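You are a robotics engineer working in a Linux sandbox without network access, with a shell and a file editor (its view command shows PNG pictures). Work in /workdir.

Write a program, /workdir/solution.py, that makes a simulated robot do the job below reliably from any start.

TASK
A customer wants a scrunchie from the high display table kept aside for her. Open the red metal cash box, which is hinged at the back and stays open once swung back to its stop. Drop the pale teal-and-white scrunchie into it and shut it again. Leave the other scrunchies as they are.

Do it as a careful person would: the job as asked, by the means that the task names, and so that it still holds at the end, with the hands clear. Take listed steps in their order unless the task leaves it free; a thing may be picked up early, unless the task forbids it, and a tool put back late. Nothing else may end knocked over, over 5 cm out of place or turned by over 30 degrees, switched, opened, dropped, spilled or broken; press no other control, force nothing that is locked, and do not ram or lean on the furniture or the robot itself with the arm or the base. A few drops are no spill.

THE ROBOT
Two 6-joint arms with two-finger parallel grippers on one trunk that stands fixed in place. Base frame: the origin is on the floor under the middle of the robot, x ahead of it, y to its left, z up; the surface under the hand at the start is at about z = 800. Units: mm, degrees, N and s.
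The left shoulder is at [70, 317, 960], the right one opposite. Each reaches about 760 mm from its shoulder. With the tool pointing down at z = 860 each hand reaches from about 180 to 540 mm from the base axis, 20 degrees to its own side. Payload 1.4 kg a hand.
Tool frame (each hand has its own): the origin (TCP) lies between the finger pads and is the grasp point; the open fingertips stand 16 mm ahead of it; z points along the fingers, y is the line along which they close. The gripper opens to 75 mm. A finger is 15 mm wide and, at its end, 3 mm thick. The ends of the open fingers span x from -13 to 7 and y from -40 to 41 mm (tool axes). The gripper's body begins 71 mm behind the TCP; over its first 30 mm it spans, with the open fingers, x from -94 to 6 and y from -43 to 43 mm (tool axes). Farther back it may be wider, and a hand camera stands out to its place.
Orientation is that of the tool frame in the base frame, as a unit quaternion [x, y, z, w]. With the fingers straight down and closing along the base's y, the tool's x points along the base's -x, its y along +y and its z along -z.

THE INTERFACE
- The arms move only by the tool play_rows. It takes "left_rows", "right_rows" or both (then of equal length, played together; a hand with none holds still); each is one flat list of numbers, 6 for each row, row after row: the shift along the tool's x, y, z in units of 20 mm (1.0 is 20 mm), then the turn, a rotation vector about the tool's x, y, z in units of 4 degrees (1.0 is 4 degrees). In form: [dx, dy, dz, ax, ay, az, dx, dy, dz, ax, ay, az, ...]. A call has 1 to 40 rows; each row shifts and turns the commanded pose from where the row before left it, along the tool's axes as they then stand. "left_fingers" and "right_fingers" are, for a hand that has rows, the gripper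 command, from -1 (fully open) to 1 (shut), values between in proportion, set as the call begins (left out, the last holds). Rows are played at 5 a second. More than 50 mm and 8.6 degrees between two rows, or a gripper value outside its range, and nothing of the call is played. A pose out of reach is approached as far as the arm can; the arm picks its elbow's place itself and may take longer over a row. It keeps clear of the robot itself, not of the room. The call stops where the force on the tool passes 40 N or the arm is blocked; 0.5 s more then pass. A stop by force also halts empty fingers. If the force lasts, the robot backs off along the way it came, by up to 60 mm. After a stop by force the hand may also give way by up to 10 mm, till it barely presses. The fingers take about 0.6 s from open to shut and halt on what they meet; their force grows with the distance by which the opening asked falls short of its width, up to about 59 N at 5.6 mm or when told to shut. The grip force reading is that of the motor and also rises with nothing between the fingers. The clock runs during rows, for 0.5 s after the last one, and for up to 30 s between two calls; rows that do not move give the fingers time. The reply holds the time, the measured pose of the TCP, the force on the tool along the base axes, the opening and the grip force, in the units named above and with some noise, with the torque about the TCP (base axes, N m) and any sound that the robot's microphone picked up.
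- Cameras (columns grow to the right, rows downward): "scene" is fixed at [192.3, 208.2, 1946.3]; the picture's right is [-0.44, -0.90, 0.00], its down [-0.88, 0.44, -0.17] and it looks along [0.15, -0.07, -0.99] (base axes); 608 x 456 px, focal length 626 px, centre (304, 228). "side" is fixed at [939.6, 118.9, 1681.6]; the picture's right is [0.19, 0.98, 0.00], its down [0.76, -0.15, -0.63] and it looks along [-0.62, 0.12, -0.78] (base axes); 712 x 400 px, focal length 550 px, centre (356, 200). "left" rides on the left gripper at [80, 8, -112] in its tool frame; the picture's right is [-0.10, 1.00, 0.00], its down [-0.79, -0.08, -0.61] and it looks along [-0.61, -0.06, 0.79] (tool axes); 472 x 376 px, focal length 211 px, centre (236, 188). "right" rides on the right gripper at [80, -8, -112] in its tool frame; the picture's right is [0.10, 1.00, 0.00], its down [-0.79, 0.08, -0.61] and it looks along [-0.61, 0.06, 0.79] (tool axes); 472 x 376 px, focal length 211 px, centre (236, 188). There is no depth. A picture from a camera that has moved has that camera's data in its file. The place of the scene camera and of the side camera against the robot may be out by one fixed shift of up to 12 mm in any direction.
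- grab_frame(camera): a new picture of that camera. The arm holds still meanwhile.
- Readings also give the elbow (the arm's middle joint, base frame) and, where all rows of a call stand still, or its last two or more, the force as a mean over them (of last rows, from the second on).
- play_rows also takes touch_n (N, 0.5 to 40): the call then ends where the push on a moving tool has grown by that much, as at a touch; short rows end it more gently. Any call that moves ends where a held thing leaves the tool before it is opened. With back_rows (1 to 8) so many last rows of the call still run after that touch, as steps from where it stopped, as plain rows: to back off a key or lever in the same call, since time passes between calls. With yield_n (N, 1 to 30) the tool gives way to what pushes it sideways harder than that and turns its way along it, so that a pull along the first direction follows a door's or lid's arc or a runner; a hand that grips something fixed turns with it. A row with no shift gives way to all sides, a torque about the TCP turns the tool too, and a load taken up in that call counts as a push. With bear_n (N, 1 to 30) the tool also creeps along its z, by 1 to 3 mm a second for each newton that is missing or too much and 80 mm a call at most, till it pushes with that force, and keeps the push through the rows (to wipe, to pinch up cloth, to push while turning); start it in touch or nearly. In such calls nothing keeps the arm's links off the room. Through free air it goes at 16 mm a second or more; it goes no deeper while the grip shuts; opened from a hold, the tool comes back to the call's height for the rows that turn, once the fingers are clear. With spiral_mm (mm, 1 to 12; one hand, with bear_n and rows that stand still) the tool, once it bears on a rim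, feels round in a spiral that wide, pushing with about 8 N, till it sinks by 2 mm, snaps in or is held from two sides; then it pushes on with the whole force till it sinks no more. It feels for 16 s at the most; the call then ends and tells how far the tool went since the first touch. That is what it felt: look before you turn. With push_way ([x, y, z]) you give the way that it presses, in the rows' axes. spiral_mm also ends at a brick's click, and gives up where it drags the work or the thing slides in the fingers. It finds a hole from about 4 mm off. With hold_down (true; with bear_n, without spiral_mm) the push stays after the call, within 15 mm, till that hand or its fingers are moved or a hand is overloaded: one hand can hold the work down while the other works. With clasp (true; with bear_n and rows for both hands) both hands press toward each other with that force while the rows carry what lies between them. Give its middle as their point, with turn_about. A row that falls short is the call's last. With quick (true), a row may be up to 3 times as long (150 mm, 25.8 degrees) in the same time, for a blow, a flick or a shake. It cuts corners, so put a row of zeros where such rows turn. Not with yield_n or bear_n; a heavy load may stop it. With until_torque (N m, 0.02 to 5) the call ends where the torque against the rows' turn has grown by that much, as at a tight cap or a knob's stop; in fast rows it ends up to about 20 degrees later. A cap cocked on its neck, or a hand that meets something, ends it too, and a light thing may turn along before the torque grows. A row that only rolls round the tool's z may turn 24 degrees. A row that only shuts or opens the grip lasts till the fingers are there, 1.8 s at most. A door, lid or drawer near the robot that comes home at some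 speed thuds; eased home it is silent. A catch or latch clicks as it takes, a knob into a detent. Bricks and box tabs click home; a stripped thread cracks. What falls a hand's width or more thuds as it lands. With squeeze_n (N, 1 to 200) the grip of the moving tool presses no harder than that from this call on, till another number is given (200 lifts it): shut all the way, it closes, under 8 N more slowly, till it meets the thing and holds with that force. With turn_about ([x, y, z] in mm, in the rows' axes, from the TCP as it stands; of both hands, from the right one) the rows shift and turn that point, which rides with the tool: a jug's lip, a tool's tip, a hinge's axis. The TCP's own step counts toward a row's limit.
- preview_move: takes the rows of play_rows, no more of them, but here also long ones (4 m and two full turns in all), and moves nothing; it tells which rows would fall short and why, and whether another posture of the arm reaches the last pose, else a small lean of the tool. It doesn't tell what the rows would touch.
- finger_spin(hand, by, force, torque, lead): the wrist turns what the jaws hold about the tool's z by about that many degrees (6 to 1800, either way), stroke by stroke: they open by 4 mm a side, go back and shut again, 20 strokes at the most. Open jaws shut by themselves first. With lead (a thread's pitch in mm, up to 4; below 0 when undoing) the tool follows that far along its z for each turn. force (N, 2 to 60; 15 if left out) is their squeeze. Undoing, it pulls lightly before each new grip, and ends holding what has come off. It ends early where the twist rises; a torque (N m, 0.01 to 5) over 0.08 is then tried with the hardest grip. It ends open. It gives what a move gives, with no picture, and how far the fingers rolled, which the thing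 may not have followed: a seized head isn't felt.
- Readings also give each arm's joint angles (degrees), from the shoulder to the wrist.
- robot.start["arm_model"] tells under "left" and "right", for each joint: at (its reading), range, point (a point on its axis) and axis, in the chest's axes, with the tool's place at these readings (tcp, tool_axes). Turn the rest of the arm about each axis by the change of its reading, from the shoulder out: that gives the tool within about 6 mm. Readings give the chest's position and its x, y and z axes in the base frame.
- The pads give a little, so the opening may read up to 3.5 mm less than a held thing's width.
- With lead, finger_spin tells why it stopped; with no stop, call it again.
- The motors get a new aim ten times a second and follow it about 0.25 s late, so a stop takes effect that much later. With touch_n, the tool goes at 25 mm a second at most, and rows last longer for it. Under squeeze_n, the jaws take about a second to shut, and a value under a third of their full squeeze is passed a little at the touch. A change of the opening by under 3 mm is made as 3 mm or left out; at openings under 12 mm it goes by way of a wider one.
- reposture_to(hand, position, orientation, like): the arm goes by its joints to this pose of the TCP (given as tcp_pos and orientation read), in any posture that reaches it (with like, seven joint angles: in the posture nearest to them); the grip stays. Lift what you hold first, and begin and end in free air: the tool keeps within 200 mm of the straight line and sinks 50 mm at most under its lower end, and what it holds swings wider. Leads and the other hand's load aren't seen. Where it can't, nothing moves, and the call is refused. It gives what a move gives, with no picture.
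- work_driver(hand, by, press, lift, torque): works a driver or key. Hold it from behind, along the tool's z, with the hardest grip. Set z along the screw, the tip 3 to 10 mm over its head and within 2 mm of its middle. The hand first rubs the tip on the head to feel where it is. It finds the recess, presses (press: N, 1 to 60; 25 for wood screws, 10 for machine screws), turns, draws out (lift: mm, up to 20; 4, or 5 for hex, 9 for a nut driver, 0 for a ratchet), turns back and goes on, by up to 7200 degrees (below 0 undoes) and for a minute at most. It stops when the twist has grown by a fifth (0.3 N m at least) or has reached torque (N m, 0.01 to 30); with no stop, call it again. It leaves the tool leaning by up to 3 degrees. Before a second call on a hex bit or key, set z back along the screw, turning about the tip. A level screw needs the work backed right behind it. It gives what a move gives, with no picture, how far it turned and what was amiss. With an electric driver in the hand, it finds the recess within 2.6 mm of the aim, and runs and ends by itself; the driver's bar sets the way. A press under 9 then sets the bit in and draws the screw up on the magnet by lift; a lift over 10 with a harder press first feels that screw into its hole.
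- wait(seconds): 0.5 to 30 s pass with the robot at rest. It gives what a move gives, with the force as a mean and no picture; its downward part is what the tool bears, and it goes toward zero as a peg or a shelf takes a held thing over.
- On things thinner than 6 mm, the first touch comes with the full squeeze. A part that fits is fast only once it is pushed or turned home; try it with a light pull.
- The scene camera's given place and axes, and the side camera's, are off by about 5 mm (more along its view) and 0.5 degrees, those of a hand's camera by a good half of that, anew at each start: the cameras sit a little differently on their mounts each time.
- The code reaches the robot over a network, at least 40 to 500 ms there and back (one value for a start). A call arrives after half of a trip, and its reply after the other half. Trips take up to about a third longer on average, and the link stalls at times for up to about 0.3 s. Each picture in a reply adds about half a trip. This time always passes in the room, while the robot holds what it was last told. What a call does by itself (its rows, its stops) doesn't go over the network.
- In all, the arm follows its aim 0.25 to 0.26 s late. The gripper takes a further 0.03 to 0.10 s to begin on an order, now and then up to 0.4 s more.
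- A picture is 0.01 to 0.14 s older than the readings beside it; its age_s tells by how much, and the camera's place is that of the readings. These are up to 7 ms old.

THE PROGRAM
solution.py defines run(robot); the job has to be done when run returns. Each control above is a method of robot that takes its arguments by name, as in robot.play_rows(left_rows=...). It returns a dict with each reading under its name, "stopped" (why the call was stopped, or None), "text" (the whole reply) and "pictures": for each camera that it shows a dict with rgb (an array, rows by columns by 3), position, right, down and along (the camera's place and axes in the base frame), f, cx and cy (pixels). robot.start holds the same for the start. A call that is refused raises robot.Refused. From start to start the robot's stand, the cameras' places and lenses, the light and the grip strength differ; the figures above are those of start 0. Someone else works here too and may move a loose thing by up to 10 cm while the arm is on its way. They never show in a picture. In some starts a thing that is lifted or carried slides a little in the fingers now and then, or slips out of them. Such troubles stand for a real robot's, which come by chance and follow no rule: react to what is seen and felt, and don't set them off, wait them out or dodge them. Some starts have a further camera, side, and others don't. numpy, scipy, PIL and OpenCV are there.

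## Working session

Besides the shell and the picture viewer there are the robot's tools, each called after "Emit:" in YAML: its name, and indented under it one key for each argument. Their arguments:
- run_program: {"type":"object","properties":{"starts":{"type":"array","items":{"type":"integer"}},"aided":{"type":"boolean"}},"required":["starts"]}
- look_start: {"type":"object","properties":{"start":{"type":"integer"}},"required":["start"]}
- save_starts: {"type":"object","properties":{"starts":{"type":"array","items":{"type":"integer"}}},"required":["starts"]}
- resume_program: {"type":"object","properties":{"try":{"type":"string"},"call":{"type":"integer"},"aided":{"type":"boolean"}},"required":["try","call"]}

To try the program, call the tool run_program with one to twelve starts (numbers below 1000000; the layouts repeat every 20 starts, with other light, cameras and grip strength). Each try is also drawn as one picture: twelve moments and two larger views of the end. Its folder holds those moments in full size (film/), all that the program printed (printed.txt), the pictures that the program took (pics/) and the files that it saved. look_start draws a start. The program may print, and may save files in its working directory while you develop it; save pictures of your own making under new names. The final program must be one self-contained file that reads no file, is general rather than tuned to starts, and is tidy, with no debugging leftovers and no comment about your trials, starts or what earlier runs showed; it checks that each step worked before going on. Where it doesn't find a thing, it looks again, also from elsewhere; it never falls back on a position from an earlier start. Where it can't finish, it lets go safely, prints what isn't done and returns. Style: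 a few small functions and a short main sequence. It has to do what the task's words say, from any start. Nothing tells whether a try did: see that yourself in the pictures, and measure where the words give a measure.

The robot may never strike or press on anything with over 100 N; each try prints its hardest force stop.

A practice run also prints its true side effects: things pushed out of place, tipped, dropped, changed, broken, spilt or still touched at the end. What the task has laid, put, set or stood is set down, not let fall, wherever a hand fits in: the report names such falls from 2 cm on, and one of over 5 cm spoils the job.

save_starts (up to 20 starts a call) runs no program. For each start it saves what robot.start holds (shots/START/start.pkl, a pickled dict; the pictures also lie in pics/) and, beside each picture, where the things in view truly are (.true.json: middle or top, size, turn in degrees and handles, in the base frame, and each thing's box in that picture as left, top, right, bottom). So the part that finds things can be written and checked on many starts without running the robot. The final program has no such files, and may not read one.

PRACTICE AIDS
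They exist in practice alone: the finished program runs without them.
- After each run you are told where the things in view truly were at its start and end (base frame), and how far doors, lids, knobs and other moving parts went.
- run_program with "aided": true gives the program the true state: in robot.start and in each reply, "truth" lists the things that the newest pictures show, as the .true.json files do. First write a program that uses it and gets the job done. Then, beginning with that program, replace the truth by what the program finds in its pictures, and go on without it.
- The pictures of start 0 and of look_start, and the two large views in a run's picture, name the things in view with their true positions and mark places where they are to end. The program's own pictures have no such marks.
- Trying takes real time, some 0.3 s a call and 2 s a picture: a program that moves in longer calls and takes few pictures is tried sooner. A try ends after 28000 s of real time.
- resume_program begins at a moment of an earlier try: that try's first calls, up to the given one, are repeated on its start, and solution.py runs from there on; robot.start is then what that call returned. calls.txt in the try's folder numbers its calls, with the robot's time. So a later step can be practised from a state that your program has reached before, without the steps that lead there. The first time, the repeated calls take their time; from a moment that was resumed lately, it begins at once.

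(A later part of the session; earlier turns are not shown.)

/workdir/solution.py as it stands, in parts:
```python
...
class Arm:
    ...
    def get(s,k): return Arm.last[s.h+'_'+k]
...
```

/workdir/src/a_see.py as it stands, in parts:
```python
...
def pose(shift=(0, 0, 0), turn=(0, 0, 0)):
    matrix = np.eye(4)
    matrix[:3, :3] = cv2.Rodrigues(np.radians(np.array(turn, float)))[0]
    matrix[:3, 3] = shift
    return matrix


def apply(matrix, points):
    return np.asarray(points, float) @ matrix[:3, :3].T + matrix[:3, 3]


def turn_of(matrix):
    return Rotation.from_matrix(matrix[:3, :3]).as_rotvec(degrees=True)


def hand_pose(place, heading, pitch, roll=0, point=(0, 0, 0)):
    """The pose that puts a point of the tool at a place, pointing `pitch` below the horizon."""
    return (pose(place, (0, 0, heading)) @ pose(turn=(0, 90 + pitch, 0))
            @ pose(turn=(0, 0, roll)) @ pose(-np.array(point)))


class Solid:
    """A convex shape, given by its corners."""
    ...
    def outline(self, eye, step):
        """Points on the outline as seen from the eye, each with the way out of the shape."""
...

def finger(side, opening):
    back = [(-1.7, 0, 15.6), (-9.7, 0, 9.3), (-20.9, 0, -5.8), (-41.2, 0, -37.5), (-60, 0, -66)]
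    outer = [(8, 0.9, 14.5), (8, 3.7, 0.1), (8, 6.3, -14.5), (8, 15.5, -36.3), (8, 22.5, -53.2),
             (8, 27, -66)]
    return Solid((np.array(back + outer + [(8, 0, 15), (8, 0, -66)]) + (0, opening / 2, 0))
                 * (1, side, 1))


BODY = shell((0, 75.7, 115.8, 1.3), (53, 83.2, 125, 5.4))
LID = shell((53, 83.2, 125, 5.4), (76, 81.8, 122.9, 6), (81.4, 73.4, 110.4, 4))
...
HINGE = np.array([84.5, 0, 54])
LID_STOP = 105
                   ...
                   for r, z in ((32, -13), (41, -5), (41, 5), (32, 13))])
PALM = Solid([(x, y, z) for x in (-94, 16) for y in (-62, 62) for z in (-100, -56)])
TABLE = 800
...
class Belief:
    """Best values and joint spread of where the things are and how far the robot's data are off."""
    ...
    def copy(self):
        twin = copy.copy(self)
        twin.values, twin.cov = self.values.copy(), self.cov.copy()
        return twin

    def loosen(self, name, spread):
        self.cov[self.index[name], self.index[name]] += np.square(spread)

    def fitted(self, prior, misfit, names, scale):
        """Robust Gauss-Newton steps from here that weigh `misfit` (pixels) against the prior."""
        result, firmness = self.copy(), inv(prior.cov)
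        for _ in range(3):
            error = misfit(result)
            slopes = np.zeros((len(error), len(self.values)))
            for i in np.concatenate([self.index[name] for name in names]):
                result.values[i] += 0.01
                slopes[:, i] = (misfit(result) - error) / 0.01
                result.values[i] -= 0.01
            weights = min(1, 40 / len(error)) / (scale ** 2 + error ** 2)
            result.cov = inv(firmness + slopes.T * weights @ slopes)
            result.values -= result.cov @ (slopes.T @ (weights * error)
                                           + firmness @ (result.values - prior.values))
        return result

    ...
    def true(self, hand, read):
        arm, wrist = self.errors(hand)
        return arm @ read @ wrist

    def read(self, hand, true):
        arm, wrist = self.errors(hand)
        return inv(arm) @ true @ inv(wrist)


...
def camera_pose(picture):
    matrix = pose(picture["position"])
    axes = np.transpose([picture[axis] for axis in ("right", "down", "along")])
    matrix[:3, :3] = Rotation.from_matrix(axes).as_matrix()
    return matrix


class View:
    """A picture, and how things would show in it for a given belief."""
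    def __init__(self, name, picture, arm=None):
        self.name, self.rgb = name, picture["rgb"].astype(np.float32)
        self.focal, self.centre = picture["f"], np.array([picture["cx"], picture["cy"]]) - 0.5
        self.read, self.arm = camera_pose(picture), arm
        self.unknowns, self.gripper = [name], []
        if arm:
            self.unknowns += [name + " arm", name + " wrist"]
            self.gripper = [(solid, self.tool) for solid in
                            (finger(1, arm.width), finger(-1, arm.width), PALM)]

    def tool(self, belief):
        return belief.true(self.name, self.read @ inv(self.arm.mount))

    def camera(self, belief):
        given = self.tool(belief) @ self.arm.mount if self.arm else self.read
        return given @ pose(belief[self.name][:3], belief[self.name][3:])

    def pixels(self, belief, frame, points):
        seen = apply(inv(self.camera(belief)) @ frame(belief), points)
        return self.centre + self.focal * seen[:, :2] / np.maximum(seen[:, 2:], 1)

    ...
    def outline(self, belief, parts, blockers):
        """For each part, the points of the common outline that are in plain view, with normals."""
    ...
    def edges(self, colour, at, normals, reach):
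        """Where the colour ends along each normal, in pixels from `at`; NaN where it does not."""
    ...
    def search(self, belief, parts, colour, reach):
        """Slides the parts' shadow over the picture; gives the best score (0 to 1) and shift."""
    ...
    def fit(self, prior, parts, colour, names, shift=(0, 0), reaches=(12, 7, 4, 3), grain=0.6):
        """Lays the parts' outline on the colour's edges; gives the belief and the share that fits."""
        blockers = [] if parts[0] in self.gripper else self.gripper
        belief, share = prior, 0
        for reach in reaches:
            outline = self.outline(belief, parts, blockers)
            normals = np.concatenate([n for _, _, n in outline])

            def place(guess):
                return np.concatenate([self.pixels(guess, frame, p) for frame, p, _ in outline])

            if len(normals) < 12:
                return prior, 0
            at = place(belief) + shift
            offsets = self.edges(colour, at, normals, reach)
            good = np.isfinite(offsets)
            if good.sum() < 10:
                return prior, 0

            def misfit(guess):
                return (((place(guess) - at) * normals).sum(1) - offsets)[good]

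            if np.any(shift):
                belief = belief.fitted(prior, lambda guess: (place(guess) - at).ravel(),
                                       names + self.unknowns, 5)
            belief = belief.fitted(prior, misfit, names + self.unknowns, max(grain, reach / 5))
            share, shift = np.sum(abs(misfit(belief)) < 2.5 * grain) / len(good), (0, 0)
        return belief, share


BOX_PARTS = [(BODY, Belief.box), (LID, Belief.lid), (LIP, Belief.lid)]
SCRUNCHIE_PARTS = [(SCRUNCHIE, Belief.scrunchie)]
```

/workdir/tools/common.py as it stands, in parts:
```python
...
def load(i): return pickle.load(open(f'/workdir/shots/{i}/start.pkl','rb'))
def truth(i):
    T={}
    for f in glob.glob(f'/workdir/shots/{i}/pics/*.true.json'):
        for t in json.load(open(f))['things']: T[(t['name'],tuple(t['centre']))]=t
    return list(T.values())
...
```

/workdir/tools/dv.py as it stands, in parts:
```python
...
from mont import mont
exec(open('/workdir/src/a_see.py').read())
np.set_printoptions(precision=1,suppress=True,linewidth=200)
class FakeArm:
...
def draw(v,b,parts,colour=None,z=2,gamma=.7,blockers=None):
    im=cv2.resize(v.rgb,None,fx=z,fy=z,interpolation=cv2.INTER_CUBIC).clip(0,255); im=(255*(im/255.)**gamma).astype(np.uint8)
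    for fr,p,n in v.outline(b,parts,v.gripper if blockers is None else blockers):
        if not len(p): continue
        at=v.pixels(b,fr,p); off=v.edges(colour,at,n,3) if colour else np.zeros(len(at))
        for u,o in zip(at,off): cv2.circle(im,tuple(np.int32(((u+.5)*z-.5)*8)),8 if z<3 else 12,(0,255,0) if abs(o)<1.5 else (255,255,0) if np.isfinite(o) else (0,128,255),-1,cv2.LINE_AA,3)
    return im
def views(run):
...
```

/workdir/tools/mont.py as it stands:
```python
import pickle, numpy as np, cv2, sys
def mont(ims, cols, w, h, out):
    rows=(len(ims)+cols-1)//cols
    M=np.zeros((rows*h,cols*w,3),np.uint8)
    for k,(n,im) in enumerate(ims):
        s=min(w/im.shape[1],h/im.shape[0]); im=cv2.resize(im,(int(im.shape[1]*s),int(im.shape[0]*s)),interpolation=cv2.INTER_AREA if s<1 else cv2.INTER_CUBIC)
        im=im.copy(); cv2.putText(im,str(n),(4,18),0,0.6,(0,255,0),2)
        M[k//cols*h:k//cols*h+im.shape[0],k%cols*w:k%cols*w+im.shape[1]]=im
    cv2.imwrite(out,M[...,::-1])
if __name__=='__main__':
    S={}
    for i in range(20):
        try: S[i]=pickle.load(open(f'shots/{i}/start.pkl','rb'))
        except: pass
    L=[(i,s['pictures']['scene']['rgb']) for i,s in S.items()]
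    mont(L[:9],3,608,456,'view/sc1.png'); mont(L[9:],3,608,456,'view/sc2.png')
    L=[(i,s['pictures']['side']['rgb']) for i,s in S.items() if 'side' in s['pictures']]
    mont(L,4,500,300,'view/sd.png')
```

Emit:
run_program:
  starts: [0]

```text
start 0: the program ran to its end; ended at 31 s after 29 calls; force stops 0; side effects: none; picture: runs/017_start0/film.png
truly, at the start (base frame, mm): scrunchie middle [426.0, 403.0, 971.0], turned -10.0 degrees; cash box middle [386.0, 172.0, 826.0], turned -79.0 degrees; zip pouch middle [432.0, -236.0, 857.0], turned 100.0 degrees; shoe riser middle [444.0, -478.0, 828.0], turned 100.0 degrees; sneaker middle [445.0, -483.0, 904.0], turned 94.0 degrees; scrunchie middle [387.0, 432.0, 943.0], turned -110.0 degrees; scrunchie middle [418.0, 531.0, 943.0], turned -160.0 degrees; quilted handbag middle [414.0, -46.0, 880.0], turned 100.0 degrees; woven shoulder bag middle [365.0, -59.0, 1072.0], turned 100.0 degrees; pedestal tray middle [451.0, 463.0, 873.0], turned 100.0 degrees; scrunchie middle [456.0, 492.0, 971.0], turned -60.0 degrees; visor middle [618.0, -192.0, 836.0], turned 96.0 degrees; sneaker middle [585.0, -471.0, 848.0], turned 92.0 degrees; sweater on a hanger middle [85.0, 871.0, 941.0], turned 86.0 degrees; sweater on a hanger middle [40.0, 875.0, 941.0], turned 86.0 degrees; scrunchie middle [488.0, 398.0, 943.0], turned 100.0 degrees
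truly, at the end (base frame, mm): scrunchie middle [426.0, 403.0, 971.0], turned -10.0 degrees; cash box middle [386.0, 172.0, 826.0], turned -79.0 degrees; cash box lid middle [384.0, 172.0, 876.0], turned to -0.0 degrees (shut 0.0, open 105.0); woven shoulder bag middle [365.0, -59.0, 1072.0], turned 100.0 degrees; quilted handbag middle [414.0, -46.0, 880.0], turned 100.0 degrees; zip pouch middle [432.0, -236.0, 857.0], turned 100.0 degrees; scrunchie middle [387.0, 432.0, 943.0], turned -110.0 degrees; scrunchie middle [488.0, 398.0, 943.0], turned 100.0 degrees; pedestal tray middle [451.0, 463.0, 873.0], turned 100.0 degrees; trucker cap middle [414.0, -24.0, 1292.0], turned 110.0 degrees; scrunchie middle [456.0, 492.0, 971.0], turned -60.0 degrees; sneaker middle [445.0, -483.0, 904.0], turned 94.0 degrees; scrunchie middle [418.0, 531.0, 943.0], turned -160.0 degrees; shoe riser middle [444.0, -478.0, 828.0], turned 100.0 degrees; sunglasses middle [563.0, 419.0, 826.0], turned 82.0 degrees; scrunchie middle [514.0, 495.0, 943.0], turned 150.0 degrees
truly, parts that move: cash box lid turns from 0 (shut) to 105 (open) degrees: -0 at the start, -0 to -0 on the way, -0 at the end
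STOP None ['left hand out of reach, approached as far as the arm can: row 6 (row 6: joint 4 at its end (1 is at the shoulder); short by 10.0 mm and 1.0 degrees)']
left hand would fall short: row 1, 18, 19, 20, 21, 22, 23, 24, 25, 26, 27, 28, 29, 30, 31, 32, 33, 34, 35, 36 (row 1: joint 4 at its end (1 is at the shoulder); short by 239.0 mm and 69.0 degrees; no clear posture reaches the last pose from here)
every row is in reach
STOP None ['left hand out of reach, approached as far as the arm can: row 1 (row 1: joint 4 at its end (1 is at the shoulder); short by 18.0 mm and 2.0 degrees)']
right hand would fall short: row 15, 16, 17, 18, 19, 20, 21, 22, 23, 24, 25, 26, 27, 28, 29, 30, 31, 32 (row 15: the arm would meet the robot's body; short by 4.0 mm and 0.0 degrees; no clear posture reaches the last pose from here; it does with the tool turned by [-18.0, 24.0, 0.0] degrees about the base axes)
[ 1.4 -0.9  2.7]
1 [0. 1. 0.] [1.3 0.6 1.5]
1 [0. 2. 0.] [1.3 0.7 1.5]
1 [0. 3. 0.] [1.9 2.5 0.8]
1 [0. 4. 0.] [1.6 3.4 0.6]
-1 [0. 3. 0.] [1.6 3.4 0.5]
-1 [0. 2. 0.] [1.7 2.9 0.6]
-1 [0. 1. 0.] [1.7 2.6 0.3]
-1 [0. 0. 0.] [1.4 2.3 0.3]
-2 [ 0. -2.  0.] [ 0.8  1.9 -1.6]
2 [0. 0. 0.] [ 0.9  2.1 -1.5]
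2 [-0.  2.  0.] [ 1.5  2.8 -0.7]
-4 [-0. -2.  0.] [ 1.1  1.7 -0.5]
4 [ 4. -2.  0.] [ 3.   1.9 -1.3]
4 [ 8. -2.  0.] [ 7.9  2.7 -1.4]
-8 [ 0. -2.  0.] [ 3.4 -1.7 -1.6]
8 [ 8. -2.  0.] [ 7.2  2.4 -1.5]
```

```bash
cd /workdir/src; python3 - <<'EOF'
s=open('a_see.py').read()
a=s.index('def finger(side'); b=s.index('BODY = shell')
s=s[:a]+'''def fingers(opening):
    """Tip and root of both fingers, in the tool frame."""
    waist = [(-26.5, 0, -14.5), (8, 0, -14.5), (8, 6.3, -14.5)]
    tip = [(-1.7, 0, 15.6), (-9.7, 0, 9.3), (-20.9, 0, -5.8), (8, 0, 15), (8, 0.9, 14.5), (8, 3.7, 0)]
    root = [(-41.2, 0, -37.5), (-51, 0, -53.2), (8, 0, -53.2), (8, 22.5, -53.2)]
    return [Solid((np.array(waist + piece) + (0, opening / 2, 0)) * (1, side, 1))
            for side in (1, -1) for piece in (tip, root)]


'''+s[b:]
s=s.replace('''[(solid, self.tool) for solid in
                            (finger(1, arm.width), finger(-1, arm.width), PALM)]''','[(solid, self.tool) for solid in fingers(arm.width) + [PALM]]')
s=s.replace("for y in (-62, 62) for z in (-100, -56)])","for y in (-62, 62) for z in (-100, -53)])")
s=s.replace("blockers = [] if parts[0] in self.gripper else self.gripper","blockers = [part for part in self.gripper if part not in parts]")
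open('a_see.py','w').write(s)
EOF
cat > b_move.py <<'EOF'


# ---------------------------------------------------------------- moving

class Unfinished(Exception):
    """A step that could not be done."""


class Arm:
    def __init__(self, side, start):
        self.side = side
        self.note(start)
        self.aim = self.read
        self.mount = inv(self.read) @ camera_pose(start["pictures"][side])

    def note(self, reply):
        self.read = pose(reply[self.side + "_tcp_pos"])
        self.read[:3, :3] = Rotation.from_quat(reply[self.side + "_orientation"]).as_matrix()
        self.width = reply[self.side + "_width"]


def rows_between(start, goal, count):
    """Rows for a straight line with an even turn."""
    step, turn = (goal - start)[:3, 3] / count, turn_of(inv(start) @ goal) / count
    return [np.append(step @ (start @ pose(turn=turn * k))[:3, :3] / 20, turn / 4)
            for k in range(count)]


def shifted(matrix, shift):
    return pose(shift) @ matrix


class Rig:
    """The robot together with the belief about it and its surroundings."""

    def __init__(self, robot):
        self.robot, self.belief = robot, Belief()
        self.left, self.right = Arm("left", robot.start), Arm("right", robot.start)
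        self.fixed = [name for name in ("scene", "side") if name in robot.start["pictures"]]

    def where(self, arm):
        return self.belief.true(arm.side, arm.read)

    def view(self, camera):
        """A new picture; a hand's camera is first checked against the fingers that it sees."""
        arm = {"left": self.left, "right": self.right}.get(camera)
        view = View(camera, self.robot.grab_frame(camera=camera)["pictures"][camera], arm)
        if arm and arm.width > 40:
            belief, share = view.fit(self.belief, view.gripper[:4], darkness, [], reaches=(10, 6, 3, 3))
            if share > 0.45:
                self.belief = belief
        if arm:
            self.belief.loosen(camera + " wrist", (0.8, 0.8, 0.8, 0.3, 0.3, 0.3))
        return view

    def play(self, paths, step=30, turn=6, still=0, **options):
        """Takes each arm through its list of poses (as read); tells whether all rows were played."""
        rows = {arm: [] for arm in paths}
        for goals in zip(*paths.values()):
            count = 1 + int(max(max(norm((goal - arm.aim)[:3, 3]) / step,
                                    norm(turn_of(inv(arm.aim) @ goal)) / turn)
                                for arm, goal in zip(paths, goals)))
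            for arm, goal in zip(paths, goals):
                rows[arm] += rows_between(arm.aim, goal, count)
                arm.aim = goal
        flat = {arm.side + "_rows": np.ravel(rows[arm]).tolist() + [0.0] * 6 * still for arm in paths}
        for first in range(0, len(next(iter(flat.values()))), 240):
            self.reply = self.robot.play_rows(
                **{name: numbers[first:first + 240] for name, numbers in flat.items()}, **options)
            for arm in (self.left, self.right):
                arm.note(self.reply)
            if self.reply["stopped"] or "out of reach" in self.reply["text"]:
                for arm in paths:
                    arm.aim = arm.read
                return False
        return True

    def move(self, arm, *goals, **options):
        return self.play({arm: [self.belief.read(arm.side, goal) for goal in goals]}, **options)

    def grip(self, arm, opening, **options):
        options[arm.side + "_fingers"] = 1 - opening / 37.5
        self.play({arm: [arm.aim]}, still=5, **options)

    def relax(self, *arms):
        self.play({arm: [arm.read] for arm in arms}, step=8)

    def steepest(self, arm, path, pitches):
        """The first of the pitches at which the arm reaches all the poses of `path(pitch)`."""
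        for pitch in pitches:
            goals = [arm.aim] + [self.belief.read(arm.side, goal) for goal in path(pitch)]
            rows = [rows_between(a, b, 1) for a, b in zip(goals, goals[1:])]
            reply = self.robot.preview_move(**{arm.side + "_rows": np.ravel(rows).tolist()})
            if "fall short" not in reply["text"]:
                break
        return pitch
EOF
cat > c_job.py <<'EOF'


# ---------------------------------------------------------------- finding things

def match_box(belief, view, guesses, reach):
    """Fits the box to a view, starting from the guess whose shadow suits it best."""
    score, shift, guess = max(((*view.search(guess, BOX_PARTS, redness, reach), guess)
                               for guess in guesses), key=lambda found: found[0])
    fitted, share = view.fit(guess, BOX_PARTS, redness, ["box", "lid"], shift)
    NOTE("box", view, fitted, BOX_PARTS, redness, score, shift, share)
    return fitted if score > 0.3 and share > 0.35 else None


def box_guesses(belief, turns=(0,), lids=(None,), loose=(60, 60, 0, 10)):
    for turn in turns:
        for lid in lids:
            guess = belief.copy()
            guess["box"] += (0, 0, 0, turn)
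            guess.loosen("box", loose)
            if lid is not None:
                guess.reset("lid", lid, 1)
            yield guess


def survey_box(rig, views):
    """Searches the fixed cameras' views for the box, open or shut; tells whether it was found."""
    found = None
    for view in views:
        if found:
            found = match_box(found, view, [found], 40) or found
        else:
            guesses = box_guesses(rig.belief, range(-40, 41, 10), (0, LID_STOP))
            found = match_box(rig.belief, view, guesses, 300)
    rig.belief = found or rig.belief
    return bool(found)


def sight_box(rig, arm, loose=(15, 15, 0, 3), lid=None):
    """Checks the box's place with a hand's camera; tells whether it was near where it was believed."""
    view = rig.view(arm.side)
    found = match_box(rig.belief, view, box_guesses(rig.belief, lids=(lid,), loose=loose), 40)
    rig.belief = found or rig.belief
    return bool(found)


def match_scrunchie(belief, view, reach):
    score, shift = view.search(belief, SCRUNCHIE_PARTS, tealness, reach)
    size = view.focal / norm(belief["scrunchie"] - view.camera(belief)[:3, 3])
    fitted, share = view.fit(belief, SCRUNCHIE_PARTS, tealness, ["scrunchie"], shift,
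                             [3 + 6 * size, 3 + 4 * size, 2 + 4 * size], max(1, 2 * size))
    NOTE("scrunchie", view, fitted, SCRUNCHIE_PARTS, tealness, score, shift, share)
    return fitted if score > 0.2 and share > 0.35 else None


# ---------------------------------------------------------------- the lid

PIVOT = (-2, 0, 16)
TIP = (3, 0, 16)


def in_box(belief, place, heading, pitch, roll=0, point=TIP):
    return belief.box() @ hand_pose(place, heading, pitch, roll, point)


def at_lip(belief, angle, pitch, out=0, height=55):
    """The hand's pose with the fingertips beside the lid's lip, or `out` mm short of it."""
    return belief.lid(angle) @ hand_pose((-85 - out, 0, height), 0, pitch - angle, point=PIVOT)


def pinch_lip(rig, angle, pitch, height):
    """Takes the lip by its ends. It fits the open fingers narrowly, so each run-up is corrected."""
    left, lead = rig.left, np.zeros(3)

    def goal(out):
        return at_lip(rig.belief, angle, pitch, out, height)

    rig.move(left, goal(45), still=1, left_fingers=-1)
    if not sight_box(rig, left, lid=angle):
        return False
    for _ in range(8):
        rig.move(left, shifted(goal(28), lead), shifted(goal(9), lead), step=7, still=2)
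        if not sight_box(rig, left, lid=angle):
            return False
        error = (goal(9) - rig.where(left))[:3, 3]
        out, side, up = abs(error @ rig.belief.lid(angle)[:3, :3])
        SAY('servo', error @ rig.belief.lid(angle)[:3, :3], lead)
        if side < 1 and up < 2 and out < 4:
            break
        lead += 0.9 * error
    rig.move(left, shifted(goal(-3), lead + error * (side > 1)), step=4, still=1)
    rig.grip(left, 0, squeeze_n=200)
    SAY('pinch', left.width, apply(inv(rig.belief.lid(angle)) @ rig.where(left), PIVOT))
    return holds_lip(rig)


def holds_lip(rig):
    return 65 < rig.left.width < 72.5


def free_catch(rig):
    """Lifts the lip against the right hand, which stems the box's foot: the catch outweighs the box."""
    left, right, box = rig.left, rig.right, rig.belief.box()
    rig.move(right, hand_pose((230, -290, 1000), 10, 80), *stem_path(rig.belief)[:2], right_fingers=1)
    sight_box(rig, right, loose=(0, 0, 0, 0))
    rig.move(right, *stem_path(rig.belief)[2:], step=15)
    rig.move(right, in_box(rig.belief, (-78, -80, 18), 25, 28), step=4, still=1)
    free = False
    for k in range(14):
        height = left.read[2, 3]
        rig.play({left: [shifted(left.aim, box[:3, :3] @ (-4.5, 0, 5))],
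                  right: [shifted(right.aim, box[:3, :3] @ (3.5, -1, -1.5))]}, step=3, still=2)
        free = left.read[2, 3] - height > 8
        SHOW(rig, f'pull {k} {left.read[2, 3] - height:.1f}')
        if free or not holds_lip(rig):
            break
    rig.play({left: [shifted(left.read, (0, 0, 10))], right: [right.read]}, step=8)
    rig.move(right, *stem_path(rig.belief)[::-1])
    return free and holds_lip(rig)


def stem_path(belief):
    return [hand_pose((230, -170, 1000), 40, 55), in_box(belief, (-150, -130, 120), 28, 42),
            in_box(belief, (-105, -100, 55), 26, 32), in_box(belief, (-95, -86, 22), 25, 28)]


def follow_lid(rig):
    """Updates the box and the lid's angle from the hand that holds the lip and from its camera."""
    belief = rig.belief
    lip = apply(rig.where(rig.left), PIVOT)
    angle = np.degrees(np.arcsin(np.clip((lip[2] - apply(belief.box(), HINGE)[2]) / 169.5, -1, 1)))
    belief["box"] += np.append((lip - apply(belief.lid(angle), (-85, 0, 55)))[:2], (0, 0))
    belief.reset("lid", angle, 2)
    return sight_box(rig, rig.left, loose=(8, 8, 0, 4))


def slide_box(rig, spot):
    """Slides the box by its lip to a spot on the table."""
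    for _ in range(4):
        follow_lid(rig)
        off = inv(rig.belief.box()) @ spot
        rear = apply(off, HINGE) - HINGE
        SHOW(rig, f'slide {off[:2, 3]} {rear[:2]}')
        if abs(off[0, 3]) < 10 and abs(off[1, 3]) < 5 and abs(rear[1]) < 4:
            break
        goal = spot @ inv(rig.belief.box()) @ rig.belief.true('left', rig.left.aim)
        rig.move(rig.left, goal, step=5, turn=2, still=1)
    rig.relax(rig.left)


def swing(rig, start, end, top_pitch, low_pitch, height):
    angles = np.linspace(start, end, 2 + int(abs(end - start) / 5))
    pitches = np.interp(angles, (10, 45, 80, LID_STOP), (low_pitch, 76, max(70, top_pitch), top_pitch))
    rig.move(rig.left, *[at_lip(rig.belief, a, p, 0, height) for a, p in zip(angles, pitches)],
             step=9, still=2, squeeze_n=30)
    SHOW(rig, f'swing {end}')


def stop_pitch(rig):
    return rig.steepest(rig.left, lambda pitch: [at_lip(rig.belief, LID_STOP + 3, pitch, out) for out in (45, 0)],
                        (70, 64, 59, 55, 50, 45))


def run(robot):
    rig = Rig(robot)
    left = rig.left
    rig.belief["box"] = (400, 150, 0, 0)
    first = [View(name, robot.start["pictures"][name]) for name in rig.fixed]
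    survey_box(rig, first)
    rig.move(left, hand_pose((210, 470, 1050), 10, 80), in_box(rig.belief, (-90, 0, 170), 0, 78), still=1)
    sight_box(rig, left, loose=(1, 1, 0, 0.3))
    for _ in range(3):
        if pinch_lip(rig, 0, 55, 54):
            break
    spot = rig.belief.box() @ pose((-5, 4, 0))
    SHOW(rig, 'pinched')
    if not free_catch(rig):
        return
    slide_box(rig, spot)
    top = stop_pitch(rig)
    SAY('top', top)
    swing(rig, rig.belief["lid"][0] + 3, LID_STOP + 2, top, 55, 55)
    sight_box(rig, left, lid=LID_STOP)
    SAY('end', left.width, apply(inv(rig.belief.lid()) @ rig.where(left), PIVOT))
    rig.grip(left, 75)
    rig.move(left, at_lip(rig.belief, LID_STOP, top, 45), step=10)
    rig.move(left, in_box(rig.belief, (40, 150, 260), 5, 60), still=1)
    SHOW(rig, 'away')
    for _ in range(3):
        if pinch_lip(rig, LID_STOP, top, 59):
            break
    swing(rig, LID_STOP - 3, 50, top, 48, 59)
    sight_box(rig, left, lid=50)
    swing(rig, 50, 10, top, 48, 59)
    sight_box(rig, left, lid=10)
    SAY('end', left.width, apply(inv(rig.belief.lid()) @ rig.where(left), PIVOT))
    swing(rig, 10, 0, top, 48, 59)
    for k in range(6):
        rig.play({left: [shifted(left.aim, (0, 0, -6))]}, step=3, still=2)
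        SHOW(rig, f'press {k}')
    rig.relax(left)
    rig.grip(left, 75)
    rig.move(left, at_lip(rig.belief, 0, 55, 30), step=10)
    sight_box(rig, left, lid=0)
    SHOW(rig, 'done')
EOF
python3 - <<'EOF'
s=open('a_see.py').read()
s=s.replace('''    def fitted(self, prior''','''    def reset(self, name, value, spread):
        self[name] = value
        self.cov[self.index[name], :] = self.cov[:, self.index[name]] = 0
        self.loosen(name, spread)

    def fitted(self, prior''')
open('a_see.py','w').write(s)
EOF
cat > z_dev.py <<'EOF'


# ---- development hooks
import pickle
np.set_printoptions(precision=1, suppress=True, linewidth=200)
LOG = []; OUT = []; FITS = []; TRUTH = {}
def SAY(*a): OUT.append(' '.join(f'{x:.1f}' if isinstance(x, float) else str(x) for x in a))
def NOTE(what, view, fitted, parts, colour, score, shift, share):
    im = cv2.resize(view.rgb, None, fx=2, fy=2, interpolation=cv2.INTER_CUBIC).clip(0, 255); im = (255 * (im / 255.) ** .7).astype(np.uint8)
    for fr, p, n in view.outline(fitted, parts, view.gripper):
        if not len(p): continue
        at = view.pixels(fitted, fr, p); off = view.edges(colour, at, n, 3)
        for u, o in zip(at, off): cv2.circle(im, tuple(np.int32(((u + .5) * 2 - .5) * 8)), 10, (0, 255, 0) if abs(o) < 1.5 else (255, 255, 0) if np.isfinite(o) else (0, 128, 255), -1, cv2.LINE_AA, 3)
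    k = len(FITS); FITS.append(k); cv2.imwrite(f'fit{k:03d}.jpg', im[..., ::-1])
    t = TRUTH.get('cash box'); e = ''
    if what == 'box':
        e = f"lid {fitted['lid'][0]:.1f}"
        if t: e += f"/{TRUTH.get('cash box lid', {}).get('now')} err {fitted['box'] - [*t['centre'][:2], 0, t['yaw'] + 90]}"
    else: e = str(fitted['scrunchie'])
    SAY(f'  fit{k} {what} {view.name} sc {score:.2f} {shift} share {share:.2f}', e)
def SHOW(rig, text):
    R = rig.belief.box()[:3, :3]; r = rig.reply; t = TRUTH.get('cash box'); o = ''
    for a in (rig.left, rig.right):
        if a.side + '_mean force' in r or a is rig.left:
            o += f" {a.side[0]} {apply(inv(rig.belief.box()) @ rig.where(a), TIP)} F{np.array(r.get(a.side + '_mean force', r[a.side + '_ft_force'])) @ R} w{a.width}"
    if t: o += f" box {(np.array(t['centre']) - TRUTH['c0']) @ R} {t['yaw'] + 79} {t['tilt']} lid {TRUTH.get('cash box lid', {}).get('now')}"
    SAY(text, o)
class Spy:
    def __init__(s, robot): s.r = robot; s.start = robot.start; s.Refused = robot.Refused; s.keep(robot.start)
    def keep(s, r):
        LOG.append(r)
        for t in r.get('truth', []):
            TRUTH[t['name']] = t
            if t['name'] == 'cash box': TRUTH.setdefault('c0', np.array(t['centre']))
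        if r is not s.start:
            for x in r['text'].split('\n'):
                if not x.startswith(('time', 'left_', 'right_', 'chest', 'left joints', 'right joints', 'every row')) and 'taken' not in r: SAY('  !', len(LOG) - 1, x[:200])
    def __getattr__(s, name):
        def call(**kw):
            r = getattr(s.r, name)(**kw); s.keep(r); return r
        return call
plain_run = run
def run(robot):
    try: plain_run(Spy(robot))
    finally:
        open('out.txt', 'w').write('\n'.join(OUT) + '\n'); pickle.dump(LOG, open('log.pkl', 'wb'))
EOF
cat > ../mk.sh <<'EOF'
cd /workdir/src; cat a_see.py b_move.py c_job.py z_dev.py > ../solution.py; python3 -c "import ast;ast.parse(open('../solution.py').read())"
EOF
sh ../mk.sh; cd ../tools; python3 - <<'EOF'
from dv import *
import kin
print(np.abs(hand_pose((0,0,0),20,50,30)[:3,:3]-kin.tool(20,50,30)).max())
ims=[]
for i in (0,2,3,5,6,8,9,11):
    st=load(i)
    for h in('left','right'):
        v=View(h,st['pictures'][h],FakeArm(st,h)); b,s=v.fit(Belief(),v.gripper[:4],darkness,[],reaches=(10,6,3,3)); print(i,h,round(s,2),b[h]); ims.append((i,draw(v,b,v.gripper[:4],darkness,3,blockers=v.gripper[4:])[400:860,200:1260]))
mont(ims[:9],3,600,260,'../view/a.png')
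EOF
```

```text
2.220446049250313e-16
0 left 0.67 [-1.7  2.4  5.5 -0.1 -0.1  0.1]
0 right 0.76 [-1.3 -2.1  6.  -0.1 -0.1 -0. ]
2 left 0.68 [-0.7  0.4 -1.8 -0.1  0.1  0.3]
2 right 0.93 [ 0.1 -1.  -0.9 -0.   0.   0.1]
3 left 0.83 [-2.1  0.6 -1.8  0.1  0.   0.2]
3 right 0.92 [3.9 1.2 0.9 0.1 0.2 0.1]
5 left 0.69 [ 0.1 -2.5  1.7  0.1  0.  -0. ]
5 right 0.88 [ 0.6  0.9  4.4 -0.  -0.  -0.2]
6 left 0.63 [ 0.8 -3.8 -1.2  0.2  0.1  0.3]
6 right 0.9 [ 2.   2.6 -1.9  0.1  0.  -0.1]
8 left 0.82 [ 0.5  0.5  5.  -0.1  0.1  0.2]
8 right 0.95 [-0.4 -0.1  1.  -0.  -0.1 -0.1]
9 left 0.85 [-0.1  2.7 -7.1 -0.  -0.  -0.1]
9 right 0.9 [-1.4 -2.1 -7.5  0.2 -0.1 -0.1]
11 left 0.88 [-1.8  4.8  3.3  0.   0.1  0.2]
11 right 0.95 [ 2.1 -0.1  2.3 -0.   0.  -0. ]
```

View /workdir/view/a.png

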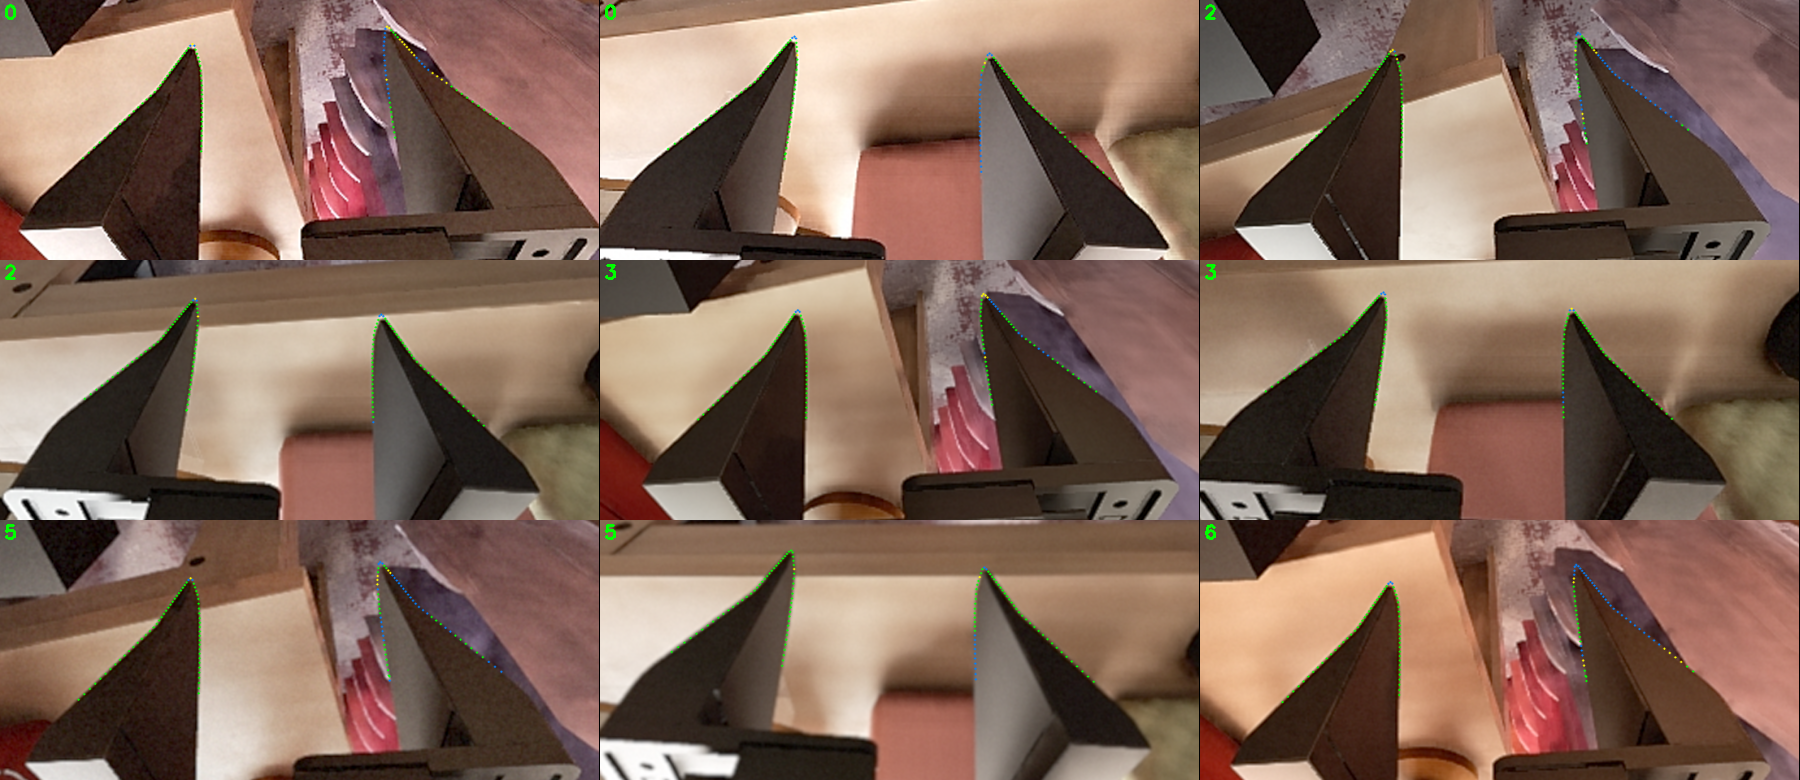

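Emit:
run_program:
  starts: [12]
  aided: true

```text
start 12: the program ran to its end; ended at 52 s after 26 calls; force stops 0; side effects: none; picture: runs/018_start12/film.png
truly, at the start (base frame, mm): scrunchie middle [497.0, 473.0, 971.0], turned -10.0 degrees; cash box middle [457.0, 243.0, 826.0], turned -79.0 degrees; shoe riser middle [515.0, -407.0, 828.0], turned 100.0 degrees; sneaker middle [516.0, -412.0, 904.0], turned 94.0 degrees; zip pouch middle [503.0, -165.0, 857.0], turned 100.0 degrees; sneaker middle [656.0, -400.0, 848.0], turned 92.0 degrees; scrunchie middle [458.0, 502.0, 943.0], turned -110.0 degrees; sweater on a hanger middle [156.0, 942.0, 941.0], turned 86.0 degrees; scrunchie middle [489.0, 601.0, 943.0], turned -160.0 degrees; sweater on a hanger middle [111.0, 945.0, 941.0], turned 86.0 degrees; quilted handbag middle [484.0, 25.0, 880.0], turned 100.0 degrees; visor middle [689.0, -121.0, 836.0], turned 96.0 degrees; woven shoulder bag middle [436.0, 11.0, 1072.0], turned 100.0 degrees; pedestal tray middle [521.0, 534.0, 873.0], turned 100.0 degrees; scrunchie middle [526.0, 563.0, 971.0], turned -60.0 degrees; buckle sandal middle [766.0, -423.0, 834.0], turned 112.0 degrees
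truly, at the end (base frame, mm): scrunchie middle [497.0, 473.0, 971.0], turned -10.0 degrees; cash box middle [462.0, 260.0, 827.0], turned -75.0 degrees; cash box lid middle [459.0, 260.0, 876.0], turned to -0.0 degrees (shut 0.0, open 105.0); quilted handbag middle [484.0, 25.0, 880.0], turned 100.0 degrees; woven shoulder bag middle [436.0, 11.0, 1072.0], turned 100.0 degrees; scrunchie middle [458.0, 502.0, 943.0], turned -110.0 degrees; zip pouch middle [503.0, -165.0, 857.0], turned 100.0 degrees; scrunchie middle [558.0, 469.0, 943.0], turned 100.0 degrees; pedestal tray middle [521.0, 534.0, 873.0], turned 100.0 degrees; scrunchie middle [526.0, 563.0, 971.0], turned -60.0 degrees; sneaker middle [516.0, -412.0, 904.0], turned 94.0 degrees; shoe riser middle [515.0, -407.0, 828.0], turned 100.0 degrees; scrunchie middle [489.0, 601.0, 943.0], turned -160.0 degrees; scrunchie middle [585.0, 565.0, 943.0], turned 150.0 degrees; sunglasses middle [633.0, 490.0, 826.0], turned 82.0 degrees; trucker cap middle [485.0, 47.0, 1292.0], turned 110.0 degrees
truly, parts that move: cash box lid turns from 0 (shut) to 105 (open) degrees: -0 at the start, -0 to 0.1 on the way, -0 at the end
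```

```bash
cd /workdir; cat runs/018*/out.txt
```

```text
  fit0 box scene sc 0.82 [-60   0] share 1.00 lid -0.1/None err [-6.6  1.6  0.5 -0.4]
  fit1 box side sc 0.80 [0 0] share 0.78 lid 0.1/None err [-5.2  1.8  0.8 -0.3]
  fit2 box left sc 0.58 [ 4 -4] share 0.84 lid 0.4/-0.0 err [-1.5  1.5 -1.3 -0.2]
  fit3 box left sc 0.51 [ 0 -4] share 0.82 lid -0.2/-0.0 err [ 3.3  2.2 -1.  -2.1]
  fit4 box left sc 0.56 [ 0 -4] share 0.76 lid -0.6/-0.0 err [ 1.8  2.3 -0.6  0.5]
servo [ 3.1 -6.7  2.4] [0. 0. 0.]
  fit5 box left sc 0.56 [0 0] share 0.70 lid -0.7/-0.0 err [ 1.8  2.8 -0.6 -0.1]
servo [2.1 5.7 0.7] [ 4.  -5.4  2.1]
  fit6 box left sc 0.58 [ 0 -4] share 0.73 lid -0.7/-0.0 err [ 1.7  2.6 -0.5 -0. ]
servo [-0.3 -1.9 -0.7] [4.8 0.  2.8]
  fit7 box left sc 0.57 [ 0 -4] share 0.75 lid -0.6/-0.0 err [ 2.1  3.  -0.5  0. ]
servo [-0.8  1.5 -2.6] [ 4.9 -1.7  2.1]
  fit8 box left sc 0.58 [ 0 -4] share 0.77 lid -0.6/-0.0 err [ 1.6  2.7 -0.5 -0.2]
servo [ 1.1 -0.9  0.9] [ 3.9 -0.6 -0.2]
pinch 69.7 [-88.4  -0.1  50.4]
pinched  l [-92.5  -0.1  47.6] F[-4.3  1.1  1.4] w69.7 r [-165.5 -526.5   69.1] F[-0.1 -0.1  0.2] w75.1 box [0. 0. 1.] 0.0 0 lid 0.0
  fit9 box right sc 0.55 [8 4] share 0.50 lid -0.6/0.0 err [6.5 5.8 0.1 0.7]
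pull 0 0.5  l [-91.6  -0.5  47.9] F[ 4.  -1.6 -5.2] w69.7 r [-94.3 -70.7  10.9] F[-7.7 -2.8  3. ] w0.0 box [2.2 0.6 1. ] 0.0 0 lid 0.1
pull 1 0.8  l [-91.6  -0.6  48.8] F[ 9.  -3.4 -9.7] w69.7 r [-93.7 -68.7  11. ] F[-10.3  -4.6   4. ] w0.0 box [2.4 1.6 1. ] 0.0 0 lid 0.1
pull 2 3.0  l [-92.    2.4  51.8] F[  9.5  -0.9 -13.5] w69.9 r [-92.8 -65.3  13. ] F[-11.2  -4.1   4.5] w0.0 box [1.4 6.9 2. ] 2.0 1 lid 0.1
  ! 24 stopped in row 5 (left hand): the held thing left the tool; the commanded pose is now the measured one
pull 3 17.6  l [-99.8   1.7  69.5] F[ 2.5  0.3 -3.7] w0.0 r [-83.9 -69.3  11.6] F[-9.9 -4.1  3.9] w0.0 box [ 8.3 15.6  1. ] 4.0 0 lid -0.0
```

```bash
cd /workdir/tools; cat > t3.py <<'EOF'
from dv import *
st,V=views('018'); b=Belief()
for v in V[:6]:
    b,s=v.fit(b,v.gripper[:4],darkness,[],reaches=(10,6,3,3)); print(round(s,2),b['left'])
b['box']=(457,243,0,11); v=View('scene',st['pictures']['scene']); sc,sh=v.search(b,BOX_PARTS,redness,100); b,_=v.fit(b,BOX_PARTS,redness,['box','lid'],sh)
b0=b; P=[]
for run in('014','016','015'):
  st,V=views(run); b=b0.copy()
  for k,v in enumerate(V):
    if v.name!='left' or (run!='016' and k>1): continue
    th=v.truth.get('cash box lid',{}).get('now',0)
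    if 2<th<9: continue
    b.loosen('box',(20,20,0,5)); b.loosen('left wrist',(.7,.7,.7,.3,.3,.3)); b.reset('lid',th,.2); tb=v.truth['cash box']; b['box']=(*tb['centre'][:2],0,tb['yaw']+90)
    b,s=v.fit(b,BOX_PARTS,redness,['box','lid'])
    T=inv(b.lid())@v.tool(b); rel=np.degrees(np.arctan2(-T[2,2],T[0,2]))
    print(run,th,round(s,2),'rel',round(rel),'corner',apply(T,(-2,0,16)),'vertex',apply(T,(-9.7,0,9.3)),'pad corners',apply(T,[(-7.5,0,16),(7.5,0,16)])[:,::2].ravel(),v.arm.width)
EOF
python3 t3.py; cd ..; python3 - <<'EOF'
import cv2,glob,numpy as np
F=sorted(glob.glob('runs/018*/fit*.jpg')); import sys; sys.path.insert(0,'tools'); from mont import mont
mont([(f[-7:-4],cv2.imread(f)[...,::-1]) for f in [F[2],F[3],F[8],F[9]]],2,800,640,'view/a.png')
EOF
```

```text
0.76 [ 3.7 -1.8  5.4  0.4  0.2  0.2]
0.45 [ 3.7 -1.6  5.7  0.4  0.1  0.1]
0.55 [ 3.7 -1.6  5.6  0.3  0.2  0.1]
0.49 [ 3.7 -1.7  5.6  0.3  0.2  0.1]
0.52 [ 3.7 -1.7  5.5  0.3  0.2  0.1]
0.51 [ 3.7 -1.7  5.5  0.2  0.2  0.1]
014 -0.0 0.57 rel 51 corner [-90.9   1.8  66.2] vertex [-89.3   1.8  76.3] pad corners [-86.7  69.7 -98.3  60.1] 75.1
014 -0.0 0.62 rel 53 corner [-87.7   5.2  53.6] vertex [-85.6   5.2  63.6] pad corners [-83.3  57.  -95.3  47.9] 75.1
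016 -0.0 0.43 rel 49 corner [-90.4  -4.8  51.6] vertex [-89.   -5.   61.7] pad corners [-86.3  55.2 -97.6  45.3] 69.9
016 9.5 0.69 rel 39 corner [-89.6  -3.5  51. ] vertex [-89.9  -3.7  61.2] pad corners [-86.1  55.3 -95.6  43.7] 69.7
016 18.4 0.66 rel 39 corner [-90.2  -1.9  50.9] vertex [-90.6  -2.   61.1] pad corners [-86.8  55.2 -96.2  43.5] 69.9
016 32.3 0.76 rel 37 corner [-91.3   2.2  50.7] vertex [-92.    2.2  60.9] pad corners [-88.   55.1 -97.1  43.2] 69.9
016 46.7 0.47 rel 31 corner [-91.    4.   51.7] vertex [-92.7   4.1  61.7] pad corners [-88.1  56.4 -95.9  43.6] 69.9
016 61.3 0.76 rel 15 corner [-92.7   3.3  50.3] vertex [-97.2   3.3  59.5] pad corners [-91.3  55.6 -95.2  41.1] 69.9
016 75.8 0.68 rel -2 corner [-88.9   0.8  50.5] vertex [-95.8   0.8  57.9] pad corners [-89.1  56.  -88.5  41. ] 69.9
016 87.8 0.57 rel -21 corner [-87.   -0.8  50.6] vertex [-96.   -0.7  55.4] pad corners [-89.   55.7 -83.6  41.8] 69.9
016 100.3 0.66 rel -41 corner [-88.1   0.4  51.5] vertex [-98.2   0.3  53. ] pad corners [-91.7  55.7 -82.   44.3] 69.7
016 105.0 0.8 rel -47 corner [-87.7   0.3  51.6] vertex [-97.9   0.3  52. ] pad corners [-91.7  55.3 -80.8  45. ] 69.7
016 105.0 0.79 rel -47 corner [-87.9   0.4  51.6] vertex [-98.1   0.4  51.9] pad corners [-91.9  55.3 -81.   45.1] 74.8
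016 105.0 0.63 rel -47 corner [-111.2    1.4   48.1] vertex [-121.4    1.4   48.4] pad corners [-115.3   51.8 -104.2   41.7] 75.1
015 -0.0 0.56 rel 52 corner [-88.   -0.5  59.4] vertex [-86.1  -0.5  69.4] pad corners [-83.7  62.7 -95.5  53.5] 69.9
```

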